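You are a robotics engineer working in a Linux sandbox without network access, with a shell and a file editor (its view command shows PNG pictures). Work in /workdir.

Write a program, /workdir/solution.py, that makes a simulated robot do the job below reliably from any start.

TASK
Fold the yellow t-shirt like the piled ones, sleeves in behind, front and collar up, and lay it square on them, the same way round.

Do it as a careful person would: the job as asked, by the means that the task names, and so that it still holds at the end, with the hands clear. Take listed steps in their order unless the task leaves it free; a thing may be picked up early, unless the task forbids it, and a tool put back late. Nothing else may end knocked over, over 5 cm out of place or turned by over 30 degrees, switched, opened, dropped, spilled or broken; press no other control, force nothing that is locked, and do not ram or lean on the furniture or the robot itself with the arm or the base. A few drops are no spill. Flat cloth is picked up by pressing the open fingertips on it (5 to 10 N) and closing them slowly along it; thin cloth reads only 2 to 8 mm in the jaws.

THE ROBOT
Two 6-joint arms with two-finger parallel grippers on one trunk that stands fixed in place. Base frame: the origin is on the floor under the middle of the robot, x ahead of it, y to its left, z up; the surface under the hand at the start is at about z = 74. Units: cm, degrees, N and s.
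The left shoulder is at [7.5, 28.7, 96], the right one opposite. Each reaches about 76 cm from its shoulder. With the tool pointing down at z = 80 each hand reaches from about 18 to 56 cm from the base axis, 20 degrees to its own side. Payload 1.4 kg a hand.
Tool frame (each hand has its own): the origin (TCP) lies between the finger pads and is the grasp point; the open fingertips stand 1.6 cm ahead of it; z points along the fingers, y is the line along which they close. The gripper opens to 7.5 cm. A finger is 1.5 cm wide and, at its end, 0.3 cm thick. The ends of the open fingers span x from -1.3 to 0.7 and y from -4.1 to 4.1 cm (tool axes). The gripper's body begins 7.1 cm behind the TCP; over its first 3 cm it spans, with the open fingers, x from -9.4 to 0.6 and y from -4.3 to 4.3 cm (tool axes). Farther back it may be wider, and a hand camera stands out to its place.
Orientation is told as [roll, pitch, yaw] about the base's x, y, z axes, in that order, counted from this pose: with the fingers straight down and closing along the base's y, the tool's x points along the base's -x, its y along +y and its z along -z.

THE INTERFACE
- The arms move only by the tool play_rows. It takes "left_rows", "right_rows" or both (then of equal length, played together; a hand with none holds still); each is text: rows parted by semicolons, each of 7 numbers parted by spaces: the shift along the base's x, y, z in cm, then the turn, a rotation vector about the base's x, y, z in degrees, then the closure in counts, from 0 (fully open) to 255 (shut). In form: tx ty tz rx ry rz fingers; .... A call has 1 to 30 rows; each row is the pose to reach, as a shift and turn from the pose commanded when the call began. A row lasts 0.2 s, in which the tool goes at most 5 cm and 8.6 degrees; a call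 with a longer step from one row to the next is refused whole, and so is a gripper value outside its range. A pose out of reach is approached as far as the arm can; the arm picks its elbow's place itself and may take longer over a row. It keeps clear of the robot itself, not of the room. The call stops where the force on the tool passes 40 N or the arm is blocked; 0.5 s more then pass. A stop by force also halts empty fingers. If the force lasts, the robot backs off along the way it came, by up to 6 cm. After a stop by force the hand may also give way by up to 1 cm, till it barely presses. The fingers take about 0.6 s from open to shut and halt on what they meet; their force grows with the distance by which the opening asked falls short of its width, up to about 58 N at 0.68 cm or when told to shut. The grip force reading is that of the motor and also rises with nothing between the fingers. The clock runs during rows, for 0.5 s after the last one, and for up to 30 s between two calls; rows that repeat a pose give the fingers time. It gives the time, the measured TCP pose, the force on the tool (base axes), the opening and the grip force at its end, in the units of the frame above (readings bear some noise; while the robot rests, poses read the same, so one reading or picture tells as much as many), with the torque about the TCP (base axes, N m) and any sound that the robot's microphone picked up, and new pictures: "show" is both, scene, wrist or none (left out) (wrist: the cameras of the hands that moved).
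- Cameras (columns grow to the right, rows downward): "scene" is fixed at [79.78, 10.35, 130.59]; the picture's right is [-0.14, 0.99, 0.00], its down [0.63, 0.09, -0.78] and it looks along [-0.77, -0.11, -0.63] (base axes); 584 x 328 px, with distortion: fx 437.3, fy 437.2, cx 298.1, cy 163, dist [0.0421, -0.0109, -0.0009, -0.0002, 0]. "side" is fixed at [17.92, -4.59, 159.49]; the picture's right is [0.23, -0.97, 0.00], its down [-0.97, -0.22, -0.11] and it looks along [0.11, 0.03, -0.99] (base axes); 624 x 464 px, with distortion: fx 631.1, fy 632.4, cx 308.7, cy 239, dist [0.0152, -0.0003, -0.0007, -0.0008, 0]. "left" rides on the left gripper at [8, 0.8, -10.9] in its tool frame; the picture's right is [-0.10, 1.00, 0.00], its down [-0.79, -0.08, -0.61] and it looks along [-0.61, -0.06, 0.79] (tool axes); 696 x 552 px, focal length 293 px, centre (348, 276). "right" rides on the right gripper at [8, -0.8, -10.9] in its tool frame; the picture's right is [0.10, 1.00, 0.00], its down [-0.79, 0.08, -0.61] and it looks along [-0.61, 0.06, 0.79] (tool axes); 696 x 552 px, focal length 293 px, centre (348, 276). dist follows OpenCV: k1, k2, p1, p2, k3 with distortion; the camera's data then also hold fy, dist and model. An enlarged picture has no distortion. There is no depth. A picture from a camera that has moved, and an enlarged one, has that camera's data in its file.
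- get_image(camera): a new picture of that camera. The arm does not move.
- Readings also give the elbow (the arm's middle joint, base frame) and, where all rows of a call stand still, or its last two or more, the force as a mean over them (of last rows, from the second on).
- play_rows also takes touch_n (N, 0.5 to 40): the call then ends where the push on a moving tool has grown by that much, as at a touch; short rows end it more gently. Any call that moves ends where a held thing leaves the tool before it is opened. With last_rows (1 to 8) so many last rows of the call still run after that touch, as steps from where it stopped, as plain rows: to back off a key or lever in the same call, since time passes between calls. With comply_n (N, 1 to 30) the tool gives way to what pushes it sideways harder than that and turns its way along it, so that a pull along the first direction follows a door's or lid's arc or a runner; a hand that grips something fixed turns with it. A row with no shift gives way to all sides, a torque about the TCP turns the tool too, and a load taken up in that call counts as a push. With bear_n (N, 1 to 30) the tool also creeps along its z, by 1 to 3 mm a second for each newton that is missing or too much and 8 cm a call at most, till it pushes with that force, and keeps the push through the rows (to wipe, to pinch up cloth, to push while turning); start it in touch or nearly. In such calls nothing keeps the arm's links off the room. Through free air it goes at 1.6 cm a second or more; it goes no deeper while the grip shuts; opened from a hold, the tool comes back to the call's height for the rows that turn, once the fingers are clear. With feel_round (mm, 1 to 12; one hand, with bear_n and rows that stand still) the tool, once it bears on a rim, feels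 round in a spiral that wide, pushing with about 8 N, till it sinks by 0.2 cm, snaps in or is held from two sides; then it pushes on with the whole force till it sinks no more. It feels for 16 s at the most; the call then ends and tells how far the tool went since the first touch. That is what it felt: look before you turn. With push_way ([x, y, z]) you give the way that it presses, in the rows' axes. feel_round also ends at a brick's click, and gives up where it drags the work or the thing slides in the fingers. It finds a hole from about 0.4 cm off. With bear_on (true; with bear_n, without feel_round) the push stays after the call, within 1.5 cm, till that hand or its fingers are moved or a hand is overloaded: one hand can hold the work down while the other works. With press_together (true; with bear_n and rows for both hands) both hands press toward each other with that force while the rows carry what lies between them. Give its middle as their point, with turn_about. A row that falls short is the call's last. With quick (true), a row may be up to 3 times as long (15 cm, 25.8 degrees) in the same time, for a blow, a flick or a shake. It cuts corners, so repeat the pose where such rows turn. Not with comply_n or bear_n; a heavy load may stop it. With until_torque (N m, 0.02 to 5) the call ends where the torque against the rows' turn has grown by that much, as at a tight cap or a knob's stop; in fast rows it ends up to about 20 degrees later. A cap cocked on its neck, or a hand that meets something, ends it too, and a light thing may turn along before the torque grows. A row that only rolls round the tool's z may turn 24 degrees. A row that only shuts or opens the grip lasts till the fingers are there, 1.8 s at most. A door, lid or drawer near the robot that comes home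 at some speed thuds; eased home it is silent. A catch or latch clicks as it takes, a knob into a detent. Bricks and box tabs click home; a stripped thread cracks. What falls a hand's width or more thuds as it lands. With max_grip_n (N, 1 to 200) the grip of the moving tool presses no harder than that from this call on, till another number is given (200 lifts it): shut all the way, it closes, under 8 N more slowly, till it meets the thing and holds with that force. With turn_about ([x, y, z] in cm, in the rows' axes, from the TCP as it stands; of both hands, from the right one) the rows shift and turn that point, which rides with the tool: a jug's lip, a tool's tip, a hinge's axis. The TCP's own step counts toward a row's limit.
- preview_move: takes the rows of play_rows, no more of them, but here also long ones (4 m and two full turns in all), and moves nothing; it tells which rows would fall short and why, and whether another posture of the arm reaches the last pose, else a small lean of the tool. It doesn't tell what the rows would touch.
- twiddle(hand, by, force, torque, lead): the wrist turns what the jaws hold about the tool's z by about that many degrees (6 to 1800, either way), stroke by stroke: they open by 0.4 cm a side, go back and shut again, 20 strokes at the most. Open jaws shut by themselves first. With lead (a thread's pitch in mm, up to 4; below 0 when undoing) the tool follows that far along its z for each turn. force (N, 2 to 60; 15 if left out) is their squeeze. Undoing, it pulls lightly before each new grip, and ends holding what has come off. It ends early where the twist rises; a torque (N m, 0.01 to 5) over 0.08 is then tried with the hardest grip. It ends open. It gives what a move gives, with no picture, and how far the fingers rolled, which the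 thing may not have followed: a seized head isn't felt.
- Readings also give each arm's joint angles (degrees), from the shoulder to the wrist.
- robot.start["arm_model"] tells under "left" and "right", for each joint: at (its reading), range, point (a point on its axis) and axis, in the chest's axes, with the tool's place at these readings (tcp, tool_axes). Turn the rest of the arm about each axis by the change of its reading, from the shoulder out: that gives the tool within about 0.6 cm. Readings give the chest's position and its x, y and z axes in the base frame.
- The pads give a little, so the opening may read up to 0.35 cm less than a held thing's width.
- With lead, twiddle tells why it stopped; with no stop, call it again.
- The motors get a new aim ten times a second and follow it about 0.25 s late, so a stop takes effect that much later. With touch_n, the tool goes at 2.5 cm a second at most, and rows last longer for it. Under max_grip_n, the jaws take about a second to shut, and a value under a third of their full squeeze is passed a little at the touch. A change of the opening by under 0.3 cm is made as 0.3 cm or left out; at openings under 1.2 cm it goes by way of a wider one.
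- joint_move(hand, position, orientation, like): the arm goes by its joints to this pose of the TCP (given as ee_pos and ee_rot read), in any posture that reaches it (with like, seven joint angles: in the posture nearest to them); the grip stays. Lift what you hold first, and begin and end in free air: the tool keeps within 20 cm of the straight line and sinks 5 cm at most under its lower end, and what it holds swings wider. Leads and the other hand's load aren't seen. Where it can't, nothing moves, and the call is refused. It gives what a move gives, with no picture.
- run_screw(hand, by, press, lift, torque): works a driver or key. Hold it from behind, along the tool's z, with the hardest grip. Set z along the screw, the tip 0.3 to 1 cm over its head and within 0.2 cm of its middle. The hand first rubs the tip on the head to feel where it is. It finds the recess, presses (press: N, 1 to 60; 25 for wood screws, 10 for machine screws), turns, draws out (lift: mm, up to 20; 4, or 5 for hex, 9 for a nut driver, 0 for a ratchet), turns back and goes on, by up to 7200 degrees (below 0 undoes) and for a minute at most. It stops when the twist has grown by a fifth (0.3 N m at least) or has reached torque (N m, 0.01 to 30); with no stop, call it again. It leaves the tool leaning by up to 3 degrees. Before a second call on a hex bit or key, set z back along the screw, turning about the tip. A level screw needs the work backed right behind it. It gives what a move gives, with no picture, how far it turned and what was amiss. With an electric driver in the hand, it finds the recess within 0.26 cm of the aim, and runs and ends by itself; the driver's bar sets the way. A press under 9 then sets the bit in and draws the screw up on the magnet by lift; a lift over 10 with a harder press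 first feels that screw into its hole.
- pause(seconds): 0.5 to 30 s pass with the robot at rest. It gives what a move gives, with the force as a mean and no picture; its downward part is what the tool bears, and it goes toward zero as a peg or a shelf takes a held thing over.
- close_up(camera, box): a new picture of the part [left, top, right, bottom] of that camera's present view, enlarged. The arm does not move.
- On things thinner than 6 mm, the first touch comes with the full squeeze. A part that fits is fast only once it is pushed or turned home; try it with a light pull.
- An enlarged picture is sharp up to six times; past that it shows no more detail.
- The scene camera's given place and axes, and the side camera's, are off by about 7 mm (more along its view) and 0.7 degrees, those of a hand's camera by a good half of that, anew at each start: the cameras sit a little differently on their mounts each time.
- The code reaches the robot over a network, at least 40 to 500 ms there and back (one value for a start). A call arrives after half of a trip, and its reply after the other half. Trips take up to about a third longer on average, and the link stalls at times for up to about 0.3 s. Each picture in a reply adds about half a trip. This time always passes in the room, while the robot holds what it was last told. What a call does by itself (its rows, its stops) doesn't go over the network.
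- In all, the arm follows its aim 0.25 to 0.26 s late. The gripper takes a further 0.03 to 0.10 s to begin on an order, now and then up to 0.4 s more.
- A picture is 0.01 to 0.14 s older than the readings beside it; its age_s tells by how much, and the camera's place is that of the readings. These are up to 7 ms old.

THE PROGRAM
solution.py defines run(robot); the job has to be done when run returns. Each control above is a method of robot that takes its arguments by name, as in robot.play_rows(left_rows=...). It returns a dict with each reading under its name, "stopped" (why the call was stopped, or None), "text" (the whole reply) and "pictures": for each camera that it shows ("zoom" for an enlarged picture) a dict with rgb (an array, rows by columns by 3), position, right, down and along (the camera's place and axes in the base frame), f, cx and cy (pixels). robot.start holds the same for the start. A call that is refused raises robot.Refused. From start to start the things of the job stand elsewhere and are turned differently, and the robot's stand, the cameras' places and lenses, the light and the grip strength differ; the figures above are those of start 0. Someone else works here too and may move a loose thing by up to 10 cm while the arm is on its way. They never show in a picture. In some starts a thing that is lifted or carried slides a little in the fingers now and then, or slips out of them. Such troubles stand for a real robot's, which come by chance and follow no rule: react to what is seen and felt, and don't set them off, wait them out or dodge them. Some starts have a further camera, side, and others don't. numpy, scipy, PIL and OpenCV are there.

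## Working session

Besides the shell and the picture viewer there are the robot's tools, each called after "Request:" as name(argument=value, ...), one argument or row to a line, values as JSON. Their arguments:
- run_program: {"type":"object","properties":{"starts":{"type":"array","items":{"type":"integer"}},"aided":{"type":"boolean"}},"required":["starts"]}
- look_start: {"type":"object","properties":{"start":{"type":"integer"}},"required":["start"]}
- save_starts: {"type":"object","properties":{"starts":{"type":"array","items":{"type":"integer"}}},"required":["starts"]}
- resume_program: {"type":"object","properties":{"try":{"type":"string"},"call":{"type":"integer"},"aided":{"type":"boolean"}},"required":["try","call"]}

Start 0 reads:
time: 0.0
left_ee_pos: [26.21, 8.01, 100.55]
left_ee_rot: [-0.2, -0.4, -0.5]
left_force: [-0.4, -0.7, -0.3]
left_moment: [0.02, -0.05, 0.01]
left_finger_gap: 7.51
left_grasp_force: 0.0
left_joint angles: [41.9, 12.7, 0.0, 84.5, 82.3, 90.1, 41.4]
left_elbow: [11.8, 24.81, 121.72]
right_ee_pos: [31.15, -12.07, 100.3]
right_ee_rot: [0.5, -0.1, 0.6]
right_force: [-0.7, -0.3, -0.9]
right_moment: [-0.01, -0.01, -0.03]
right_finger_gap: 7.51
right_grasp_force: 0.0
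right_joint angles: [31.2, 16.2, 0.0, 80.7, 82.7, 89.6, 30.6]
right_elbow: [13.98, -25.1, 121.31]
chest position: [-0.02, 0.01, 96.0]
chest axes: [[1.0, 0.0, 0.0], [0.0, 1.0, 0.0], [0.0, 0.0, 1.0]]
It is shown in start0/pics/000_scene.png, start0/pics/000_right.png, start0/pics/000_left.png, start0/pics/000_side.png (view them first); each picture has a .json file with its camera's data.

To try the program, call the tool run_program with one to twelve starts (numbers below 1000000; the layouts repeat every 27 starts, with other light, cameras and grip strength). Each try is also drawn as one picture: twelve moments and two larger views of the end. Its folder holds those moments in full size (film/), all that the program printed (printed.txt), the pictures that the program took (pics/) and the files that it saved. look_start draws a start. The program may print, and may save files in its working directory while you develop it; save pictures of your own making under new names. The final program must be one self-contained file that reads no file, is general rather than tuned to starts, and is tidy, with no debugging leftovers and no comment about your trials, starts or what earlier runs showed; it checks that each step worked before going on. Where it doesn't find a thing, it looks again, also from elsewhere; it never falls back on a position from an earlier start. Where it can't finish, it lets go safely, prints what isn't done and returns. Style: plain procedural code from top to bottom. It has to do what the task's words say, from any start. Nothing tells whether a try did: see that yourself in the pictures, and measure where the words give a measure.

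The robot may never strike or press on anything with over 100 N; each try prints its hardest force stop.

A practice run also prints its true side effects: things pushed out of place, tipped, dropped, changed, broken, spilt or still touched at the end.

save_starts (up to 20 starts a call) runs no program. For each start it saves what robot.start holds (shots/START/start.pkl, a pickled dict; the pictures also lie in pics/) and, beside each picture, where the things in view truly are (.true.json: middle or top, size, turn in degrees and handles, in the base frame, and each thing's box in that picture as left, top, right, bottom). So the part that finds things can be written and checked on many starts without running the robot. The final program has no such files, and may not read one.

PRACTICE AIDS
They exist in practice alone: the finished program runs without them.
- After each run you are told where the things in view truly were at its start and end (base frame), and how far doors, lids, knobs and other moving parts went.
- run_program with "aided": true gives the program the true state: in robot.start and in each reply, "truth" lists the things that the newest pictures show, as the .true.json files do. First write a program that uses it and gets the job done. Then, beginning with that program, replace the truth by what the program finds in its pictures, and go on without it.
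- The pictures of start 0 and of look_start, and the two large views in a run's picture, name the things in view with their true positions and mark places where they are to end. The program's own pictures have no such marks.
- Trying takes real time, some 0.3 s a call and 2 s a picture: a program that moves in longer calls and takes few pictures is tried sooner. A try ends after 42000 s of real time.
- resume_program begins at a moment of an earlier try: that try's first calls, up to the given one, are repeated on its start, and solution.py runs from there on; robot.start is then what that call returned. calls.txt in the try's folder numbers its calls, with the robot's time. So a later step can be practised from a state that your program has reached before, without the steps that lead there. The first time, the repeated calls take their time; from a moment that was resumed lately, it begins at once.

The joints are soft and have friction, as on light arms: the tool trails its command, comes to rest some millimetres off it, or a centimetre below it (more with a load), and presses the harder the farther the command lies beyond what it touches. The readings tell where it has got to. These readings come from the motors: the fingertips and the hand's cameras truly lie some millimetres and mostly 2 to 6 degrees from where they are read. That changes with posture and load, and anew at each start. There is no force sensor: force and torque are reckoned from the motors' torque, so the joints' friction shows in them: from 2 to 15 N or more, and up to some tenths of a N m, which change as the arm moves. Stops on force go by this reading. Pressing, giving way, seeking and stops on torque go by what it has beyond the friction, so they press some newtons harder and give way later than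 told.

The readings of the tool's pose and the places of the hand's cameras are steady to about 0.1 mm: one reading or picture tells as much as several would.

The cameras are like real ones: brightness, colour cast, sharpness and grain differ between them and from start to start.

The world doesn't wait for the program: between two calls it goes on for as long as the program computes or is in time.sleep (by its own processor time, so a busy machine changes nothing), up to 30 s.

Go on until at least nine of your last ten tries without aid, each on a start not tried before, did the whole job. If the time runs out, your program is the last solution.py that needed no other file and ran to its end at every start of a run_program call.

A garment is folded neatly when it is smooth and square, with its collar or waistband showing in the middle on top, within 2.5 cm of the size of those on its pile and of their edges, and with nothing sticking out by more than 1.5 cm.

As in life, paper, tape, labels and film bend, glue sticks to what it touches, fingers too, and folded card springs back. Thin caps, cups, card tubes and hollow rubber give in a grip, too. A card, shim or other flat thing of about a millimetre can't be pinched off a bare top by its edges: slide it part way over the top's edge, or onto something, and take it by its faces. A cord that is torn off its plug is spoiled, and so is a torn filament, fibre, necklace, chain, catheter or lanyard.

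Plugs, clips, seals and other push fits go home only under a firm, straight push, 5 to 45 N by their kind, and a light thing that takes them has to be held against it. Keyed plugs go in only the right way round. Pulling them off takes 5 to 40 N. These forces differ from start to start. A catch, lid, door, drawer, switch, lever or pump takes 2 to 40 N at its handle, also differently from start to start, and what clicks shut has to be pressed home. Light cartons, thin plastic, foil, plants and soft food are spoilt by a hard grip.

```bash
cd /workdir; ls -laR . | head -50; cat start0/pics/*.json; nproc; free -g; python3 -c "import numpy, scipy, cv2, PIL; print(numpy.__version__, scipy.__version__, cv2.__version__, PIL.__version__)"
```

```text
.:
total 16
drwxr-xr-x  4 agent agent 4096 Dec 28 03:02 .
drwxr-xr-x 22 root  root  4096 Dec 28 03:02 ..
drwxr-xr-x  2 agent agent 4096 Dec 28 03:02 pics
drwxr-xr-x  3 agent agent 4096 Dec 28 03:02 start0

./pics:
total 8
drwxr-xr-x 2 agent agent 4096 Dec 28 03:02 .
drwxr-xr-x 4 agent agent 4096 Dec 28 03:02 ..

./start0:
total 12
drwxr-xr-x 3 agent agent 4096 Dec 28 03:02 .
drwxr-xr-x 4 agent agent 4096 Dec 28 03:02 ..
drwxr-xr-x 2 agent agent 4096 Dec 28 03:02 pics

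./start0/pics:
total 1668
drwxr-xr-x 2 agent agent   4096 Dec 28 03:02 .
drwxr-xr-x 3 agent agent   4096 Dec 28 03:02 ..
-rw-r--r-- 1 agent agent    197 Jan  1  1970 000_left.json
-rw-r--r-- 1 agent agent 526964 Jan  1  1970 000_left.png
-rw-r--r-- 1 agent agent    195 Jan  1  1970 000_right.json
-rw-r--r-- 1 agent agent 511185 Jan  1  1970 000_right.png
-rw-r--r-- 1 agent agent    276 Jan  1  1970 000_scene.json
-rw-r--r-- 1 agent agent 286491 Jan  1  1970 000_scene.png
-rw-r--r-- 1 agent agent    274 Jan  1  1970 000_side.json
-rw-r--r-- 1 agent agent 354486 Jan  1  1970 000_side.png
{"position": [18.11, 8.86, 111.36], "right": [0.1062, 0.9943, -0.0036], "down": [0.7825, -0.0813, 0.6173], "along": [0.6136, -0.0684, -0.7868], "f": 293.0, "cx": 348.0, "cy": 276.0, "age_s": 0.036}{"position": [23.07, -13.1, 111.14], "right": [-0.1083, 0.9941, 0.0075], "down": [0.7849, 0.0809, 0.6144], "along": [0.6102, 0.0724, -0.789], "f": 293.0, "cx": 348.0, "cy": 276.0, "age_s": 0.027}{"position": [79.78, 10.35, 130.59], "right": [-0.1395, 0.9902, 0.0], "down": [0.6255, 0.0881, -0.7752], "along": [-0.7676, -0.1081, -0.6317], "f": 437.3, "cx": 298.1, "cy": 163.0, "fy": 437.2, "dist": [0.0421, -0.0109, -0.0009, -0.0002, 0], "model": "radial", "age_s": 0.051}{"position": [17.92, -4.59, 159.49], "right": [0.2256, -0.9742, 0.0], "down": [-0.968, -0.2241, -0.1127], "along": [0.1098, 0.0254, -0.9936], "f": 631.1, "cx": 308.7, "cy": 239.0, "fy": 632.4, "dist": [0.0152, -0.0003, -0.0007, -0.0008, 0], "model": "radial", "age_s": 0.05}2
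               total        used        free      shared  buff/cache   available
Mem:               3           0           3           0           0           3
Swap:              0           0           0
2.3.5 1.16.1 4.12.0 12.3.0
```

View /workdir/start0/pics/000_scene.png

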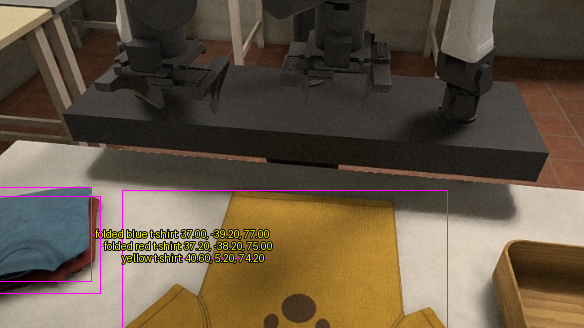

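View /workdir/start0/pics/000_side.png

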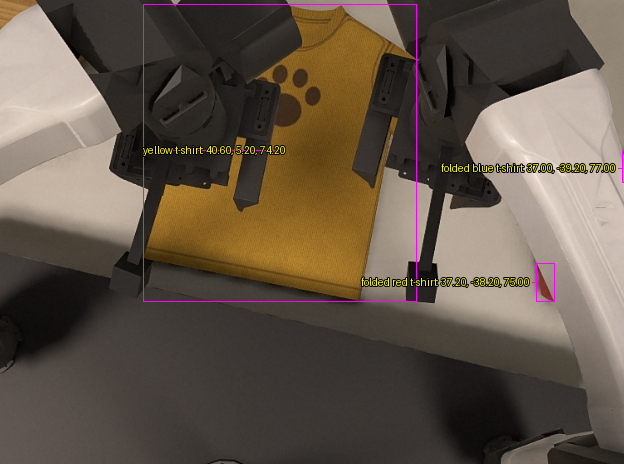

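View /workdir/start0/pics/000_left.png

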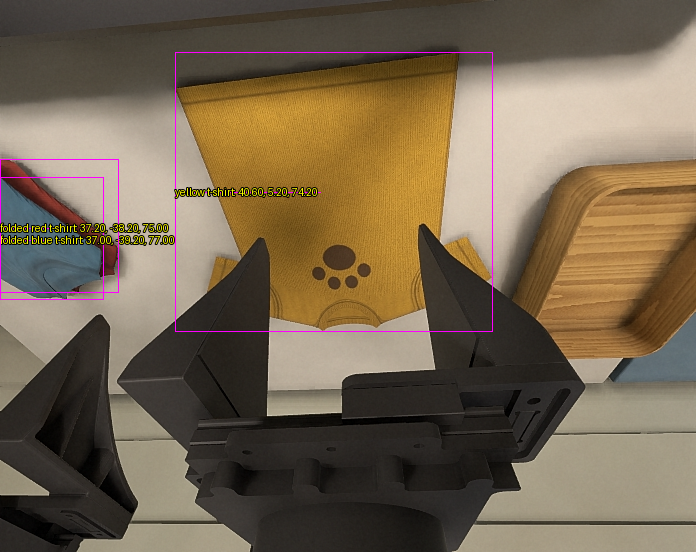

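View /workdir/start0/pics/000_right.png

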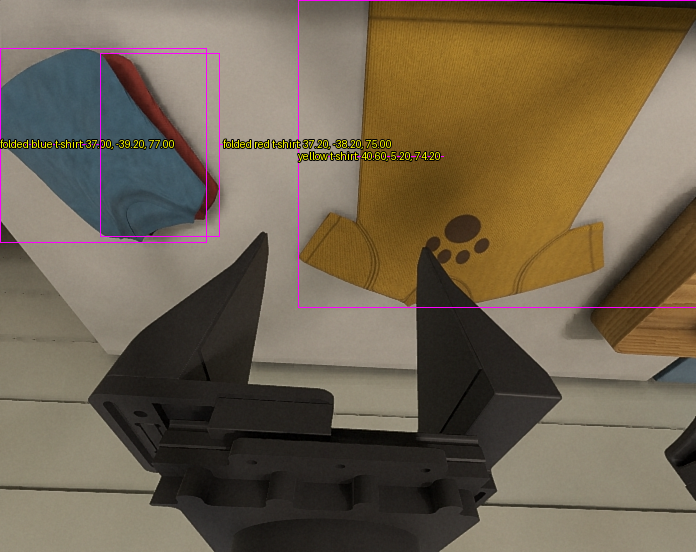

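Request:
save_starts(
  starts=[0,1,2,3,4,5,6,7,8,9,10,11,12,13,14,15,16,17,18,19],
)

```text
shots/0: start.pkl, pics/000_scene.true.json, pics/000_right.true.json, pics/000_left.true.json, pics/000_side.true.json
shots/1: start.pkl, pics/000_scene.true.json, pics/000_right.true.json, pics/000_left.true.json, pics/000_side.true.json
shots/2: start.pkl, pics/000_scene.true.json, pics/000_right.true.json, pics/000_left.true.json, pics/000_side.true.json
shots/3: start.pkl, pics/000_scene.true.json, pics/000_right.true.json, pics/000_left.true.json, pics/000_side.true.json
shots/4: start.pkl, pics/000_scene.true.json, pics/000_right.true.json, pics/000_left.true.json, pics/000_side.true.json
shots/5: start.pkl, pics/000_scene.true.json, pics/000_right.true.json, pics/000_left.true.json, pics/000_side.true.json
shots/6: start.pkl, pics/000_scene.true.json, pics/000_right.true.json, pics/000_left.true.json, pics/000_side.true.json
shots/7: start.pkl, pics/000_scene.true.json, pics/000_right.true.json, pics/000_left.true.json, pics/000_side.true.json
shots/8: start.pkl, pics/000_scene.true.json, pics/000_right.true.json, pics/000_left.true.json, pics/000_side.true.json
shots/9: start.pkl, pics/000_scene.true.json, pics/000_right.true.json, pics/000_left.true.json, pics/000_side.true.json
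shots/10: start.pkl, pics/000_scene.true.json, pics/000_right.true.json, pics/000_left.true.json, pics/000_side.true.json
shots/11: start.pkl, pics/000_scene.true.json, pics/000_right.true.json, pics/000_left.true.json, pics/000_side.true.json
shots/12: start.pkl, pics/000_scene.true.json, pics/000_right.true.json, pics/000_left.true.json, pics/000_side.true.json
shots/13: start.pkl, pics/000_scene.true.json, pics/000_right.true.json, pics/000_left.true.json, pics/000_side.true.json
shots/14: start.pkl, pics/000_scene.true.json, pics/000_right.true.json, pics/000_left.true.json, pics/000_side.true.json
shots/15: start.pkl, pics/000_scene.true.json, pics/000_right.true.json, pics/000_left.true.json, pics/000_side.true.json
shots/16: start.pkl, pics/000_scene.true.json, pics/000_right.true.json, pics/000_left.true.json, pics/000_side.true.json
shots/17: start.pkl, pics/000_scene.true.json, pics/000_right.true.json, pics/000_left.true.json, pics/000_side.true.json
shots/18: start.pkl, pics/000_scene.true.json, pics/000_right.true.json, pics/000_left.true.json, pics/000_side.true.json
shots/19: start.pkl, pics/000_scene.true.json, pics/000_right.true.json, pics/000_left.true.json, pics/000_side.true.json
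```

```bash
cd /workdir; ls shots/0 shots/0/pics; cat shots/0/pics/000_right.true.json; echo; python3 -c "
import pickle
d=pickle.load(open('shots/0/start.pkl','rb'))
for k,v in d.items():
    if k=='pictures':
        for c,p in v.items():
            print(c,{kk:(vv.shape if kk=='rgb' else vv) for kk,vv in p.items()})
    else: print(k,repr(v))
"
```

```text
shots/0:
pics
start.pkl

shots/0/pics:
000_left.json
000_left.png
000_left.true.json
000_right.json
000_right.png
000_right.true.json
000_scene.json
000_scene.png
000_scene.true.json
000_side.json
000_side.png
000_side.true.json
{"time_s": 0.0, "things": [{"name": "yellow t-shirt", "centre": [40.6, 5.2, 74.2], "corners": [[19.6, 19.6, 74.2], [20.6, -10.5, 74.2], [51.5, -17.4, 74.3], [49.9, 28.6, 74.3]], "top_z": 74.9, "own_corners": [[19.6, 19.6, 74.2], [20.6, -10.5, 74.2], [51.5, -17.4, 74.3], [49.9, 28.6, 74.3]], "lies_open": 1.0, "neck": [58.6, 5.8, 74.2], "box": [298, 0, 696, 307]}, {"name": "folded blue t-shirt", "centre": [37.0, -39.2, 77.0], "size": [18.0, 19.9, 2.0], "yaw": -66.0, "tilt": 0, "foot_top_z": [76.0, 78.1], "box": [0, 48, 206, 242]}, {"name": "folded red t-shirt", "centre": [37.2, -38.2, 75.0], "size": [18.0, 19.9, 2.0], "yaw": -68.0, "tilt": 0, "foot_top_z": [73.7, 76.2], "box": [100, 53, 219, 236]}]}
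stopped None
text 'time: 0.0\nleft_ee_pos: [26.21, 8.01, 100.55]\nleft_ee_rot: [-0.2, -0.4, -0.5]\nleft_force: [-0.4, -0.7, -0.3]\nleft_moment: [0.02, -0.05, 0.01]\nleft_finger_gap: 7.51\nleft_grasp_force: 0.0\nleft_joint angles: [41.9, 12.7, 0.0, 84.5, 82.3, 90.1, 41.4]\nleft_elbow: [11.8, 24.81, 121.72]\nright_ee_pos: [31.15, -12.07, 100.3]\nright_ee_rot: [0.5, -0.1, 0.6]\nright_force: [-0.7, -0.3, -0.9]\nright_moment: [-0.01, -0.01, -0.03]\nright_finger_gap: 7.51\nright_grasp_force: 0.0\nright_joint angles: [31.2, 16.2, 0.0, 80.7, 82.7, 89.6, 30.6]\nright_elbow: [13.98, -25.1, 121.31]\nchest position: [-0.02, 0.01, 96.0]\nchest axes: [[1.0, 0.0, 0.0], [0.0, 1.0, 0.0], [0.0, 0.0, 1.0]]'
time 0.0
left_ee_pos [26.21, 8.01, 100.55]
left_ee_rot [-0.2, -0.4, -0.5]
left_force [-0.4, -0.7, -0.3]
left_moment [0.02, -0.05, 0.01]
left_finger_gap 7.51
left_grasp_force 0.0
left_joint angles [41.9, 12.7, 0.0, 84.5, 82.3, 90.1, 41.4]
left_elbow [11.8, 24.81, 121.72]
right_ee_pos [31.15, -12.07, 100.3]
right_ee_rot [0.5, -0.1, 0.6]
right_force [-0.7, -0.3, -0.9]
right_moment [-0.01, -0.01, -0.03]
right_finger_gap 7.51
right_grasp_force 0.0
right_joint angles [31.2, 16.2, 0.0, 80.7, 82.7, 89.6, 30.6]
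right_elbow [13.98, -25.1, 121.31]
chest position [-0.02, 0.01, 96.0]
chest axes [[1.0, 0.0, 0.0], [0.0, 1.0, 0.0], [0.0, 0.0, 1.0]]
scene {'position': array([ 79.78,  10.35, 130.59]), 'right': array([-0.1395,  0.9902,  0.    ]), 'down': array([ 0.6255,  0.0881, -0.7752]), 'along': array([-0.7676, -0.1081, -0.6317]), 'f': 437.3, 'cx': 298.1, 'cy': 163.0, 'fy': 437.2, 'dist': array([ 0.0421, -0.0109, -0.0009, -0.0002,  0.    ]), 'model': 'radial', 'age_s': 0.051, 'rgb': (328, 584, 3)}
right {'position': array([ 23.07, -13.1 , 111.14]), 'right': array([-0.1083,  0.9941,  0.0075]), 'down': array([0.7849, 0.0809, 0.6144]), 'along': array([ 0.6102,  0.0724, -0.789 ]), 'f': 293.0, 'cx': 348.0, 'cy': 276.0, 'age_s': 0.027, 'rgb': (552, 696, 3)}
left {'position': array([ 18.11,   8.86, 111.36]), 'right': array([ 0.1062,  0.9943, -0.0036]), 'down': array([ 0.7825, -0.0813,  0.6173]), 'along': array([ 0.6136, -0.0684, -0.7868]), 'f': 293.0, 'cx': 348.0, 'cy': 276.0, 'age_s': 0.036, 'rgb': (552, 696, 3)}
side {'position': array([ 17.92,  -4.59, 159.49]), 'right': array([ 0.2256, -0.9742,  0.    ]), 'down': array([-0.968 , -0.2241, -0.1127]), 'along': array([ 0.1098,  0.0254, -0.9936]), 'f': 631.1, 'cx': 308.7, 'cy': 239.0, 'fy': 632.4, 'dist': array([ 0.0152, -0.0003, -0.0007, -0.0008,  0.    ]), 'model': 'radial', 'age_s': 0.05, 'rgb': (464, 624, 3)}
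arm_model {'left': {'at': [41.89, 12.75, 0.0, 84.52, 82.34, 90.11, 41.38], 'range': [[-148.0, 173.0], [-88.0, 118.0], [0.0, 0.0], [2.0, 175.0], [-88.0, 88.0], [2.0, 178.0], [-118.0, 118.0]], 'point': [[6.0, 30.0, -4.09], [7.49, 28.66, 0.0], [7.49, 28.66, 0.0], [11.82, 24.77, 25.75], [30.48, 8.04, 28.6], [33.46, 5.37, 21.23], [30.54, 8.0, 17.67]], 'axis': [[0.0, 0.0, -1.0], [0.6677, 0.7445, 0.0], [0.0, 0.0, 0.0], [0.6677, 0.7445, 0.0], [0.6677, 0.7445, 0.0], [0.7445, -0.6676, 0.0067], [-0.0062, 0.0031, 1.0]], 'slides': [False, False, False, False, False, False, False], 'tcp': [26.22, 8.0, 4.54], 'tool_axes': [[-0.9999, 0.0088, -0.0063], [0.0088, 1.0, -0.0031], [0.0062, -0.0031, -1.0]]}, 'right': {'at': [31.15, 16.24, 0.0, 80.71, 82.69, 89.64, 30.56], 'range': [[-148.0, 173.0], [-88.0, 118.0], [0.0, 0.0], [2.0, 175.0], [-88.0, 88.0], [2.0, 178.0], [-118.0, 118.0]], 'point': [[6.0, -30.0, -4.09], [7.71, -28.96, 0.0], [7.71, -28.96, 0.0], [14.03, -25.14, 25.35], [35.46, -12.19, 28.34], [38.88, -10.12, 20.96], [35.51, -12.13, 17.41]], 'axis': [[0.0, 0.0, 1.0], [-0.5173, 0.8558, 0.0], [0.0, 0.0, 0.0], [-0.5173, 0.8558, 0.0], [-0.5173, 0.8558, 0.0], [-0.8558, -0.5173, -0.0063], [0.0021, 0.0086, -1.0]], 'slides': [False, False, False, False, False, False, False], 'tcp': [31.14, -12.07, 4.3], 'tool_axes': [[-0.9999, -0.0104, -0.0022], [-0.0104, 0.9999, 0.0086], [0.0021, 0.0086, -1.0]]}}
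```

Request:
save_starts(
  starts=[20,21,22,23,24,25,26],
)

```text
shots/20: start.pkl, pics/000_scene.true.json, pics/000_right.true.json, pics/000_left.true.json, pics/000_side.true.json
shots/21: start.pkl, pics/000_scene.true.json, pics/000_right.true.json, pics/000_left.true.json, pics/000_side.true.json
shots/22: start.pkl, pics/000_scene.true.json, pics/000_right.true.json, pics/000_left.true.json, pics/000_side.true.json
shots/23: start.pkl, pics/000_scene.true.json, pics/000_right.true.json, pics/000_left.true.json, pics/000_side.true.json
shots/24: start.pkl, pics/000_scene.true.json, pics/000_right.true.json, pics/000_left.true.json, pics/000_side.true.json
shots/25: start.pkl, pics/000_scene.true.json, pics/000_right.true.json, pics/000_left.true.json, pics/000_side.true.json
shots/26: start.pkl, pics/000_scene.true.json, pics/000_right.true.json, pics/000_left.true.json, pics/000_side.true.json
```

```bash
cd /workdir; cat > tab.py <<'E'
import json,glob,pickle,sys
import numpy as np
for s in range(27):
    try: d=pickle.load(open(f'shots/{s}/start.pkl','rb'))
    except: continue
    th={}
    for f in glob.glob(f'shots/{s}/pics/*.true.json'):
        for t in json.load(open(f))['things']: th[t['name']]=t
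    print(s,list(d['pictures']),d['left_ee_pos'],d['right_ee_pos'],d['chest position'])
    for n,t in th.items():
        print('    ',{k:v for k,v in t.items() if k not in('box','own_corners')})
E
python3 tab.py
```

```text
0 ['scene', 'right', 'left', 'side'] [26.21, 8.01, 100.55] [31.15, -12.07, 100.3] [-0.02, 0.01, 96.0]
     {'name': 'yellow t-shirt', 'centre': [40.6, 5.2, 74.2], 'corners': [[19.6, 19.6, 74.2], [20.6, -10.5, 74.2], [51.5, -17.4, 74.3], [49.9, 28.6, 74.3]], 'top_z': 74.9, 'lies_open': 1.0, 'neck': [58.6, 5.8, 74.2]}
     {'name': 'folded blue t-shirt', 'centre': [37.0, -39.2, 77.0], 'size': [18.0, 19.9, 2.0], 'yaw': -66.0, 'tilt': 0, 'foot_top_z': [76.0, 78.1]}
     {'name': 'folded red t-shirt', 'centre': [37.2, -38.2, 75.0], 'size': [18.0, 19.9, 2.0], 'yaw': -68.0, 'tilt': 0, 'foot_top_z': [73.7, 76.2]}
1 ['scene', 'right', 'left', 'side'] [35.75, 17.21, 95.25] [34.98, -18.3, 95.26] [-0.0, -0.0, 96.0]
     {'name': 'yellow t-shirt', 'centre': [39.9, 2.8, 74.2], 'corners': [[18.6, -11.1, 74.2], [48.7, -20.7, 74.3], [51.2, 25.2, 74.3], [20.2, 18.9, 74.2]], 'top_z': 74.9, 'lies_open': 1.0, 'neck': [57.9, 1.8, 74.2]}
     {'name': 'folded blue t-shirt', 'centre': [33.4, -41.2, 77.0], 'size': [18.0, 19.9, 2.0], 'yaw': -65.0, 'tilt': 0, 'foot_top_z': [76.0, 78.1]}
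     {'name': 'folded red t-shirt', 'centre': [33.6, -40.2, 75.0], 'size': [18.0, 19.9, 2.0], 'yaw': -68.0, 'tilt': 0, 'foot_top_z': [73.7, 76.2]}
     {'name': 'washing basket', 'centre': [46.8, 44.8, 77.5], 'size': [22.0, 30.0, 7.0], 'yaw': -90.0, 'tilt': 0, 'foot_top_z': [74.0, 81.0]}
2 ['scene', 'right', 'left', 'side'] [29.78, 15.25, 101.95] [31.32, -11.72, 95.3] [-0.01, 0.03, 95.99]
     {'name': 'yellow t-shirt', 'centre': [41.5, 1.6, 74.2], 'corners': [[20.3, 15.7, 74.2], [21.7, -14.4, 74.2], [52.6, -20.9, 74.3], [50.5, 25.1, 74.3]], 'top_z': 74.9, 'lies_open': 1.0, 'neck': [59.5, 2.5, 74.2]}
     {'name': 'folded blue t-shirt', 'centre': [30.3, -39.5, 77.0], 'size': [18.0, 19.9, 2.0], 'yaw': -64.0, 'tilt': 0, 'foot_top_z': [76.0, 78.1]}
     {'name': 'folded red t-shirt', 'centre': [30.5, -38.5, 75.0], 'size': [18.0, 19.9, 2.0], 'yaw': -67.0, 'tilt': 0, 'foot_top_z': [73.7, 76.2]}
     {'name': 'washing basket', 'centre': [46.8, 44.8, 77.5], 'size': [22.0, 30.0, 7.0], 'yaw': -90.0, 'tilt': 0, 'foot_top_z': [74.0, 81.0]}
3 ['scene', 'right', 'left', 'side'] [25.8, 9.48, 100.18] [33.47, -21.03, 95.23] [-0.0, 0.0, 95.99]
     {'name': 'yellow t-shirt', 'centre': [38.9, 0.1, 74.2], 'corners': [[17.7, 14.1, 74.2], [19.2, -15.9, 74.2], [50.1, -22.3, 74.3], [47.8, 23.6, 74.3]], 'top_z': 74.9, 'lies_open': 1.0, 'neck': [56.9, 1.0, 74.2]}
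     {'name': 'folded blue t-shirt', 'centre': [38.0, -43.0, 77.0], 'size': [18.0, 19.9, 2.0], 'yaw': -62.0, 'tilt': 0, 'foot_top_z': [76.0, 78.1]}
     {'name': 'folded red t-shirt', 'centre': [38.1, -42.2, 75.0], 'size': [18.0, 19.9, 2.0], 'yaw': -65.0, 'tilt': 0, 'foot_top_z': [73.7, 76.2]}
4 ['scene', 'right', 'left', 'side'] [32.54, 22.38, 101.64] [31.33, -11.71, 97.69] [0.01, -0.01, 96.0]
     {'name': 'yellow t-shirt', 'centre': [46.0, 11.1, 74.2], 'corners': [[23.5, 23.0, 74.2], [27.9, -6.8, 74.2], [59.3, -10.2, 74.3], [52.6, 35.3, 74.3]], 'top_z': 74.9, 'lies_open': 1.0, 'neck': [63.8, 13.7, 74.2]}
     {'name': 'folded blue t-shirt', 'centre': [42.8, -34.1, 77.0], 'size': [18.0, 19.9, 2.0], 'yaw': -79.0, 'tilt': 0, 'foot_top_z': [76.0, 78.1]}
     {'name': 'folded red t-shirt', 'centre': [43.2, -33.1, 75.0], 'size': [18.0, 19.9, 2.0], 'yaw': -82.0, 'tilt': 0, 'foot_top_z': [73.7, 76.2]}
     {'name': 'washing basket', 'centre': [56.8, 49.8, 77.5], 'size': [22.0, 30.0, 7.0], 'yaw': -90.0, 'tilt': 0, 'foot_top_z': [74.0, 81.0]}
5 ['scene', 'right', 'left', 'side'] [27.76, 18.89, 101.57] [26.85, -5.61, 97.97] [0.01, 0.01, 96.02]
     {'name': 'yellow t-shirt', 'centre': [41.1, 13.8, 74.2], 'corners': [[19.0, 1.1, 74.2], [48.5, -10.2, 74.3], [53.7, 35.5, 74.3], [22.4, 31.0, 74.2]], 'top_z': 74.9, 'lies_open': 1.0, 'neck': [59.0, 11.7, 74.2]}
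     {'name': 'folded blue t-shirt', 'centre': [38.4, -31.8, 77.0], 'size': [18.0, 19.9, 2.0], 'yaw': -86.0, 'tilt': 0, 'foot_top_z': [76.0, 78.1]}
     {'name': 'folded red t-shirt', 'centre': [38.9, -31.2, 75.0], 'size': [18.0, 19.9, 2.0], 'yaw': -89.0, 'tilt': 0, 'foot_top_z': [73.7, 76.2]}
6 ['scene', 'right', 'left', 'side'] [30.97, 13.0, 95.27] [29.32, -15.92, 101.32] [0.01, 0.02, 95.99]
     {'name': 'yellow t-shirt', 'centre': [38.2, 2.5, 74.2], 'corners': [[17.0, -11.6, 74.2], [47.1, -21.0, 74.3], [49.4, 25.0, 74.3], [18.4, 18.5, 74.2]], 'top_z': 74.9, 'lies_open': 1.0, 'neck': [56.2, 1.6, 74.2]}
     {'name': 'folded blue t-shirt', 'centre': [39.5, -39.1, 77.0], 'size': [18.0, 19.9, 2.0], 'yaw': -89.0, 'tilt': 0, 'foot_top_z': [76.0, 78.1]}
     {'name': 'folded red t-shirt', 'centre': [40.2, -38.6, 75.0], 'size': [18.0, 19.9, 2.0], 'yaw': -92.0, 'tilt': 0, 'foot_top_z': [73.7, 76.2]}
     {'name': 'washing basket', 'centre': [51.8, 44.8, 77.5], 'size': [22.0, 30.0, 7.0], 'yaw': -90.0, 'tilt': 0, 'foot_top_z': [74.0, 81.0]}
7 ['scene', 'right', 'left', 'side'] [32.44, 7.17, 95.36] [29.69, -15.68, 97.32] [-0.01, 0.02, 96.0]
     {'name': 'yellow t-shirt', 'centre': [46.0, 0.3, 74.2], 'corners': [[24.8, 14.4, 74.2], [26.2, -15.7, 74.2], [57.1, -22.2, 74.3], [55.0, 23.8, 74.3]], 'top_z': 74.9, 'lies_open': 1.0, 'neck': [64.0, 1.2, 74.2]}
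     {'name': 'folded blue t-shirt', 'centre': [40.0, -42.8, 77.0], 'size': [18.0, 19.9, 2.0], 'yaw': -81.0, 'tilt': 0, 'foot_top_z': [76.0, 78.1]}
     {'name': 'folded red t-shirt', 'centre': [40.5, -41.8, 75.0], 'size': [18.0, 19.9, 2.0], 'yaw': -83.0, 'tilt': 0, 'foot_top_z': [73.7, 76.2]}
8 ['scene', 'right', 'left', 'side'] [32.16, 8.88, 95.3] [35.35, -17.59, 95.28] [0.01, 0.0, 95.99]
     {'name': 'yellow t-shirt', 'centre': [41.8, -1.7, 74.2], 'corners': [[19.8, -14.6, 74.2], [49.4, -25.7, 74.3], [54.2, 20.1, 74.3], [23.0, 15.4, 74.2]], 'top_z': 74.9, 'lies_open': 1.0, 'neck': [59.7, -3.6, 74.2]}
     {'name': 'folded blue t-shirt', 'centre': [38.2, -43.9, 77.0], 'size': [18.0, 19.9, 2.0], 'yaw': -56.0, 'tilt': 0, 'foot_top_z': [76.0, 78.1]}
     {'name': 'folded red t-shirt', 'centre': [38.2, -43.5, 75.0], 'size': [18.0, 19.9, 2.0], 'yaw': -59.0, 'tilt': 0, 'foot_top_z': [73.7, 76.2]}
     {'name': 'washing basket', 'centre': [51.8, 39.8, 77.5], 'size': [22.0, 30.0, 7.0], 'yaw': -90.0, 'tilt': 0, 'foot_top_z': [74.0, 81.0]}
9 ['scene', 'right', 'left', 'side'] [30.3, 14.49, 97.36] [31.84, -10.52, 95.25] [0.02, -0.0, 96.0]
     {'name': 'yellow t-shirt', 'centre': [40.1, 7.8, 74.2], 'corners': [[19.1, 22.2, 74.2], [20.1, -7.9, 74.2], [50.9, -14.8, 74.3], [49.4, 31.2, 74.3]], 'top_z': 74.9, 'lies_open': 1.0, 'neck': [58.1, 8.4, 74.2]}
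     {'name': 'folded blue t-shirt', 'centre': [40.6, -34.9, 77.0], 'size': [18.0, 19.9, 2.0], 'yaw': -85.0, 'tilt': 0, 'foot_top_z': [76.0, 78.1]}
     {'name': 'folded red t-shirt', 'centre': [41.2, -34.1, 75.0], 'size': [18.0, 19.9, 2.0], 'yaw': -87.0, 'tilt': 0, 'foot_top_z': [73.7, 76.2]}
10 ['scene', 'right', 'left', 'side'] [29.84, 15.19, 100.91] [35.75, -17.17, 95.25] [0.0, -0.01, 96.0]
     {'name': 'yellow t-shirt', 'centre': [53.3, 0.3, 74.2], 'corners': [[32.7, 15.2, 74.2], [32.9, -14.9, 74.2], [63.5, -22.6, 74.3], [63.2, 23.4, 74.3]], 'top_z': 74.9, 'lies_open': 1.0, 'neck': [71.3, 0.4, 74.2]}
     {'name': 'folded blue t-shirt', 'centre': [36.1, -40.7, 77.0], 'size': [18.0, 19.9, 2.0], 'yaw': -90.0, 'tilt': 0, 'foot_top_z': [76.0, 78.1]}
     {'name': 'folded red t-shirt', 'centre': [36.6, -40.2, 75.0], 'size': [18.0, 19.9, 2.0], 'yaw': -93.0, 'tilt': 0, 'foot_top_z': [73.7, 76.2]}
11 ['scene', 'right', 'left', 'side'] [31.4, 11.52, 95.28] [28.03, -18.08, 100.36] [0.01, 0.0, 96.02]
     {'name': 'yellow t-shirt', 'centre': [41.3, -1.8, 74.2], 'corners': [[19.3, 11.0, 74.2], [22.5, -18.9, 74.2], [53.7, -23.6, 74.3], [48.9, 22.2, 74.3]], 'top_z': 74.9, 'lies_open': 1.0, 'neck': [59.2, 0.2, 74.2]}
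     {'name': 'folded blue t-shirt', 'centre': [32.7, -44.8, 77.0], 'size': [18.0, 19.9, 2.0], 'yaw': -96.0, 'tilt': 0, 'foot_top_z': [76.0, 78.1]}
     {'name': 'folded red t-shirt', 'centre': [33.2, -44.4, 75.0], 'size': [18.0, 19.9, 2.0], 'yaw': -98.0, 'tilt': 0, 'foot_top_z': [73.7, 76.2]}
     {'name': 'washing basket', 'centre': [51.8, 39.8, 77.5], 'size': [22.0, 30.0, 7.0], 'yaw': -90.0, 'tilt': 0, 'foot_top_z': [74.0, 81.0]}
12 ['scene', 'right', 'left', 'side'] [30.46, 13.77, 100.64] [36.19, -16.31, 95.26] [-0.01, 0.0, 96.02]
     {'name': 'yellow t-shirt', 'centre': [45.2, 1.9, 74.2], 'corners': [[24.9, 17.3, 74.2], [24.5, -12.8, 74.2], [54.9, -21.3, 74.3], [55.6, 24.7, 74.3]], 'top_z': 74.9, 'lies_open': 1.0, 'neck': [63.2, 1.6, 74.2]}
     {'name': 'folded blue t-shirt', 'centre': [43.2, -41.2, 77.0], 'size': [18.0, 19.9, 2.0], 'yaw': -60.0, 'tilt': 0, 'foot_top_z': [76.0, 78.1]}
     {'name': 'folded red t-shirt', 'centre': [43.2, -40.6, 75.0], 'size': [18.0, 19.9, 2.0], 'yaw': -62.0, 'tilt': 0, 'foot_top_z': [73.7, 76.2]}
13 ['scene', 'right', 'left', 'side'] [34.29, 19.87, 95.22] [31.65, -11.07, 98.57] [0.01, -0.01, 96.01]
     {'name': 'yellow t-shirt', 'centre': [41.1, 5.0, 74.2], 'corners': [[20.5, 20.0, 74.2], [20.7, -10.1, 74.2], [51.3, -17.9, 74.3], [51.0, 28.1, 74.3]], 'top_z': 74.9, 'lies_open': 1.0, 'neck': [59.1, 5.1, 74.2]}
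     {'name': 'folded blue t-shirt', 'centre': [25.2, -32.8, 77.0], 'size': [18.0, 19.9, 2.0], 'yaw': -84.0, 'tilt': 0, 'foot_top_z': [76.0, 78.1]}
     {'name': 'folded red t-shirt', 'centre': [25.8, -32.0, 75.0], 'size': [18.0, 19.9, 2.0], 'yaw': -87.0, 'tilt': 0, 'foot_top_z': [73.7, 76.2]}
     {'name': 'washing basket', 'centre': [46.8, 49.8, 77.5], 'size': [22.0, 30.0, 7.0], 'yaw': -90.0, 'tilt': 0, 'foot_top_z': [74.0, 81.0]}
14 ['scene', 'right', 'left', 'side'] [29.88, 15.41, 98.42] [30.25, -14.09, 100.52] [0.01, -0.01, 96.01]
     {'name': 'yellow t-shirt', 'centre': [40.9, 3.6, 74.2], 'corners': [[17.3, 13.1, 74.2], [24.8, -16.0, 74.2], [56.4, -16.1, 74.3], [44.9, 28.4, 74.3]], 'top_z': 74.9, 'lies_open': 1.0, 'neck': [58.3, 8.1, 74.2]}
     {'name': 'folded blue t-shirt', 'centre': [36.4, -40.0, 77.0], 'size': [18.0, 19.9, 2.0], 'yaw': -117.0, 'tilt': 0, 'foot_top_z': [76.0, 78.1]}
     {'name': 'folded red t-shirt', 'centre': [36.7, -39.8, 75.0], 'size': [18.0, 19.9, 2.0], 'yaw': -120.0, 'tilt': 0, 'foot_top_z': [73.7, 76.2]}
     {'name': 'washing basket', 'centre': [46.8, 44.8, 77.5], 'size': [22.0, 30.0, 7.0], 'yaw': -90.0, 'tilt': 0, 'foot_top_z': [74.0, 81.0]}
15 ['scene', 'right', 'left', 'side'] [32.55, 8.15, 95.28] [30.39, -25.3, 101.82] [-0.01, 0.0, 96.0]
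     {'name': 'yellow t-shirt', 'centre': [41.5, -5.9, 74.2], 'corners': [[20.9, 9.1, 74.2], [21.0, -21.0, 74.2], [51.6, -28.9, 74.3], [51.5, 17.1, 74.3]], 'top_z': 74.9, 'lies_open': 1.0, 'neck': [59.5, -5.8, 74.2]}
     {'name': 'folded blue t-shirt', 'centre': [42.1, -49.3, 77.0], 'size': [18.0, 19.9, 2.0], 'yaw': -68.0, 'tilt': 0, 'foot_top_z': [76.0, 78.1]}
     {'name': 'folded red t-shirt', 'centre': [42.3, -48.3, 75.0], 'size': [18.0, 19.9, 2.0], 'yaw': -71.0, 'tilt': 0, 'foot_top_z': [73.7, 76.2]}
     {'name': 'washing basket', 'centre': [51.8, 34.8, 77.5], 'size': [22.0, 30.0, 7.0], 'yaw': -90.0, 'tilt': 0, 'foot_top_z': [74.0, 81.0]}
16 ['scene', 'right', 'left', 'side'] [29.16, 16.18, 98.31] [31.55, -10.87, 98.37] [0.01, -0.01, 96.0]
     {'name': 'yellow t-shirt', 'centre': [40.1, 10.1, 74.2], 'corners': [[18.9, 24.2, 74.2], [20.3, -5.8, 74.2], [51.2, -12.4, 74.3], [49.1, 33.6, 74.3]], 'top_z': 74.9, 'lies_open': 1.0, 'neck': [58.1, 10.9, 74.2]}
     {'name': 'folded blue t-shirt', 'centre': [27.8, -30.3, 77.0], 'size': [18.0, 19.9, 2.0], 'yaw': -69.0, 'tilt': 0, 'foot_top_z': [76.0, 78.1]}
     {'name': 'folded red t-shirt', 'centre': [28.0, -29.2, 75.0], 'size': [18.0, 19.9, 2.0], 'yaw': -71.0, 'tilt': 0, 'foot_top_z': [73.7, 76.2]}
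     {'name': 'washing basket', 'centre': [46.8, 49.8, 77.5], 'size': [22.0, 30.0, 7.0], 'yaw': -90.0, 'tilt': 0, 'foot_top_z': [74.0, 81.0]}
17 ['scene', 'right', 'left', 'side'] [31.94, 10.13, 95.25] [31.41, -11.41, 99.96] [0.02, 0.01, 96.0]
     {'name': 'yellow t-shirt', 'centre': [43.7, 5.1, 74.2], 'corners': [[21.8, -8.0, 74.2], [51.5, -18.8, 74.3], [55.9, 27.0, 74.3], [24.7, 22.0, 74.2]], 'top_z': 74.9, 'lies_open': 1.0, 'neck': [61.6, 3.3, 74.2]}
     {'name': 'folded blue t-shirt', 'centre': [34.4, -38.4, 77.0], 'size': [18.0, 19.9, 2.0], 'yaw': -92.0, 'tilt': 0, 'foot_top_z': [76.0, 78.1]}
     {'name': 'folded red t-shirt', 'centre': [35.0, -37.9, 75.0], 'size': [18.0, 19.9, 2.0], 'yaw': -94.0, 'tilt': 0, 'foot_top_z': [73.7, 76.2]}
     {'name': 'washing basket', 'centre': [51.8, 44.8, 77.5], 'size': [22.0, 30.0, 7.0], 'yaw': -90.0, 'tilt': 0, 'foot_top_z': [74.0, 81.0]}
18 ['scene', 'right', 'left', 'side'] [35.42, 17.77, 95.27] [32.58, -7.49, 95.28] [0.01, -0.0, 96.02]
     {'name': 'yellow t-shirt', 'centre': [43.2, 5.8, 74.2], 'corners': [[21.8, 19.7, 74.2], [23.6, -10.4, 74.2], [54.6, -16.5, 74.3], [51.9, 29.4, 74.3]], 'top_z': 74.9, 'lies_open': 1.0, 'neck': [61.2, 6.9, 74.2]}
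     {'name': 'folded blue t-shirt', 'centre': [32.9, -37.8, 77.0], 'size': [18.0, 19.9, 2.0], 'yaw': -72.0, 'tilt': 0, 'foot_top_z': [76.0, 78.1]}
     {'name': 'folded red t-shirt', 'centre': [33.2, -36.7, 75.0], 'size': [18.0, 19.9, 2.0], 'yaw': -74.0, 'tilt': 0, 'foot_top_z': [73.7, 76.2]}
     {'name': 'washing basket', 'centre': [51.8, 49.8, 77.5], 'size': [22.0, 30.0, 7.0], 'yaw': -90.0, 'tilt': 0, 'foot_top_z': [74.0, 81.0]}
19 ['scene', 'right', 'left', 'side'] [37.08, 20.91, 95.27] [26.96, -5.7, 98.58] [-0.0, -0.01, 96.0]
     {'name': 'yellow t-shirt', 'centre': [41.2, 10.0, 74.2], 'corners': [[18.0, 20.5, 74.2], [24.2, -8.9, 74.2], [55.8, -10.4, 74.3], [46.3, 34.6, 74.3]], 'top_z': 74.9, 'lies_open': 1.0, 'neck': [58.8, 13.7, 74.2]}
     {'name': 'folded blue t-shirt', 'centre': [32.9, -33.1, 77.0], 'size': [18.0, 19.9, 2.0], 'yaw': -52.0, 'tilt': 0, 'foot_top_z': [76.0, 78.1]}
     {'name': 'washing basket', 'centre': [46.8, 49.8, 77.5], 'size': [22.0, 30.0, 7.0], 'yaw': -90.0, 'tilt': 0, 'foot_top_z': [74.0, 81.0]}
     {'name': 'folded red t-shirt', 'centre': [32.8, -32.9, 75.0], 'size': [18.0, 19.9, 2.0], 'yaw': -55.0, 'tilt': 0, 'foot_top_z': [73.7, 76.2]}
20 ['scene', 'right', 'left', 'side'] [30.08, 25.85, 95.22] [26.88, -5.64, 95.25] [0.02, -0.01, 95.99]
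     {'name': 'yellow t-shirt', 'centre': [42.3, 14.3, 74.2], 'corners': [[20.1, 26.8, 74.2], [23.7, -3.1, 74.2], [55.0, -7.4, 74.3], [49.6, 38.3, 74.3]], 'top_z': 74.9, 'lies_open': 1.0, 'neck': [60.2, 16.4, 74.2]}
     {'name': 'folded blue t-shirt', 'centre': [33.5, -26.7, 77.0], 'size': [18.0, 19.9, 2.0], 'yaw': -121.0, 'tilt': 0, 'foot_top_z': [76.0, 78.1]}
     {'name': 'folded red t-shirt', 'centre': [33.6, -26.2, 75.0], 'size': [18.0, 19.9, 2.0], 'yaw': -124.0, 'tilt': 0, 'foot_top_z': [73.7, 76.2]}
     {'name': 'washing basket', 'centre': [51.8, 54.8, 77.5], 'size': [22.0, 30.0, 7.0], 'yaw': -90.0, 'tilt': 0, 'foot_top_z': [74.0, 81.0]}
21 ['scene', 'right', 'left', 'side'] [32.64, 7.75, 95.27] [30.29, -14.02, 100.78] [0.01, -0.01, 96.0]
     {'name': 'yellow t-shirt', 'centre': [42.0, -1.2, 74.2], 'corners': [[18.6, 9.0, 74.2], [25.3, -20.4, 74.2], [56.9, -21.4, 74.3], [46.7, 23.5, 74.3]], 'top_z': 74.9, 'lies_open': 1.0, 'neck': [59.5, 2.8, 74.2]}
     {'name': 'folded blue t-shirt', 'centre': [40.1, -42.6, 77.0], 'size': [18.0, 19.9, 2.0], 'yaw': -118.0, 'tilt': 0, 'foot_top_z': [76.0, 78.1]}
     {'name': 'folded red t-shirt', 'centre': [40.3, -42.3, 75.0], 'size': [18.0, 19.9, 2.0], 'yaw': -121.0, 'tilt': 0, 'foot_top_z': [73.7, 76.2]}
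     {'name': 'washing basket', 'centre': [51.8, 39.8, 77.5], 'size': [22.0, 30.0, 7.0], 'yaw': -90.0, 'tilt': 0, 'foot_top_z': [74.0, 81.0]}
22 ['scene', 'right', 'left', 'side'] [29.76, 15.1, 100.84] [29.78, -15.47, 100.01] [0.0, -0.01, 96.01]
     {'name': 'yellow t-shirt', 'centre': [48.1, 5.1, 74.2], 'corners': [[25.7, 17.2, 74.2], [29.8, -12.7, 74.2], [61.2, -16.3, 74.3], [54.9, 29.2, 74.3]], 'top_z': 74.9, 'lies_open': 1.0, 'neck': [65.9, 7.5, 74.2]}
     {'name': 'folded blue t-shirt', 'centre': [36.9, -35.7, 77.0], 'size': [18.0, 19.9, 2.0], 'yaw': -75.0, 'tilt': 0, 'foot_top_z': [76.0, 78.1]}
     {'name': 'folded red t-shirt', 'centre': [37.3, -34.7, 75.0], 'size': [18.0, 19.9, 2.0], 'yaw': -78.0, 'tilt': 0, 'foot_top_z': [73.7, 76.2]}
23 ['scene', 'right', 'left', 'side'] [30.37, 13.81, 100.16] [25.84, -9.22, 100.09] [-0.0, -0.0, 96.01]
     {'name': 'yellow t-shirt', 'centre': [43.9, 8.2, 74.2], 'corners': [[22.3, 21.7, 74.2], [24.6, -8.3, 74.2], [55.7, -13.9, 74.3], [52.2, 32.0, 74.3]], 'top_z': 74.9, 'lies_open': 1.0, 'neck': [61.8, 9.6, 74.2]}
     {'name': 'folded blue t-shirt', 'centre': [40.2, -34.3, 77.0], 'size': [18.0, 19.9, 2.0], 'yaw': -80.0, 'tilt': 0, 'foot_top_z': [76.0, 78.1]}
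     {'name': 'folded red t-shirt', 'centre': [40.7, -33.4, 75.0], 'size': [18.0, 19.9, 2.0], 'yaw': -83.0, 'tilt': 0, 'foot_top_z': [73.7, 76.2]}
24 ['scene', 'right', 'left', 'side'] [25.48, 9.82, 101.96] [31.24, -11.87, 95.3] [0.01, -0.0, 95.99]
     {'name': 'yellow t-shirt', 'centre': [42.7, 4.4, 74.2], 'corners': [[20.2, 16.3, 74.2], [24.6, -13.5, 74.2], [56.0, -16.9, 74.3], [49.3, 28.6, 74.3]], 'top_z': 74.9, 'lies_open': 1.0, 'neck': [60.5, 7.0, 74.2]}
     {'name': 'folded blue t-shirt', 'centre': [35.1, -40.5, 77.0], 'size': [18.0, 19.9, 2.0], 'yaw': -75.0, 'tilt': 0, 'foot_top_z': [76.0, 78.1]}
     {'name': 'folded red t-shirt', 'centre': [35.5, -39.5, 75.0], 'size': [18.0, 19.9, 2.0], 'yaw': -78.0, 'tilt': 0, 'foot_top_z': [73.7, 76.2]}
25 ['scene', 'right', 'left', 'side'] [25.29, 10.2, 101.29] [30.1, -14.4, 102.01] [0.0, -0.01, 95.99]
     {'name': 'yellow t-shirt', 'centre': [42.8, 1.7, 74.2], 'corners': [[21.8, -12.7, 74.2], [52.1, -21.6, 74.3], [53.6, 24.4, 74.3], [22.8, 17.4, 74.2]], 'top_z': 74.9, 'lies_open': 1.0, 'neck': [60.8, 1.1, 74.2]}
     {'name': 'folded blue t-shirt', 'centre': [44.1, -41.9, 77.0], 'size': [18.0, 19.9, 2.0], 'yaw': -95.0, 'tilt': 0, 'foot_top_z': [76.0, 78.1]}
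     {'name': 'folded red t-shirt', 'centre': [44.6, -41.4, 75.0], 'size': [18.0, 19.9, 2.0], 'yaw': -98.0, 'tilt': 0, 'foot_top_z': [73.7, 76.2]}
26 ['scene', 'right', 'left', 'side'] [32.72, 7.36, 95.27] [29.25, -16.14, 102.42] [-0.01, 0.0, 95.99]
     {'name': 'yellow t-shirt', 'centre': [40.7, -3.0, 74.2], 'corners': [[19.6, 11.3, 74.2], [20.8, -18.8, 74.2], [51.6, -25.6, 74.3], [49.9, 20.4, 74.3]], 'top_z': 74.9, 'lies_open': 1.0, 'neck': [58.7, -2.3, 74.2]}
     {'name': 'washing basket', 'centre': [46.8, 39.8, 77.5], 'size': [22.0, 30.0, 7.0], 'yaw': -90.0, 'tilt': 0, 'foot_top_z': [74.0, 81.0]}
     {'name': 'folded blue t-shirt', 'centre': [38.7, -46.8, 77.0], 'size': [18.0, 19.9, 2.0], 'yaw': -80.0, 'tilt': 0, 'foot_top_z': [76.0, 78.1]}
     {'name': 'folded red t-shirt', 'centre': [39.1, -45.9, 75.0], 'size': [18.0, 19.9, 2.0], 'yaw': -82.0, 'tilt': 0, 'foot_top_z': [73.7, 76.2]}
```

```bash
cd /workdir; cat > mont.py <<'E'
import pickle,sys,cv2,numpy as np
cam=sys.argv[1]; ims=[]
for s in range(27):
    d=pickle.load(open(f'shots/{s}/start.pkl','rb'))
    im=d['pictures'][cam]['rgb'][:,:,::-1].copy()
    im=cv2.resize(im,(380,int(380*im.shape[0]/im.shape[1])),interpolation=cv2.INTER_AREA)
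    cv2.putText(im,str(s),(5,20),0,0.7,(255,255,255),2)
    ims.append(im)
ims=[cv2.resize(i,ims[0].shape[1::-1]) for i in ims]
while len(ims)%5: ims.append(ims[0]*0)
cv2.imwrite(f'm_{cam}.png',np.vstack([np.hstack(ims[i:i+5]) for i in range(0,len(ims),5)]))
E
for c in scene right side; do python3 mont.py $c; done
```

```text
(no output)
```

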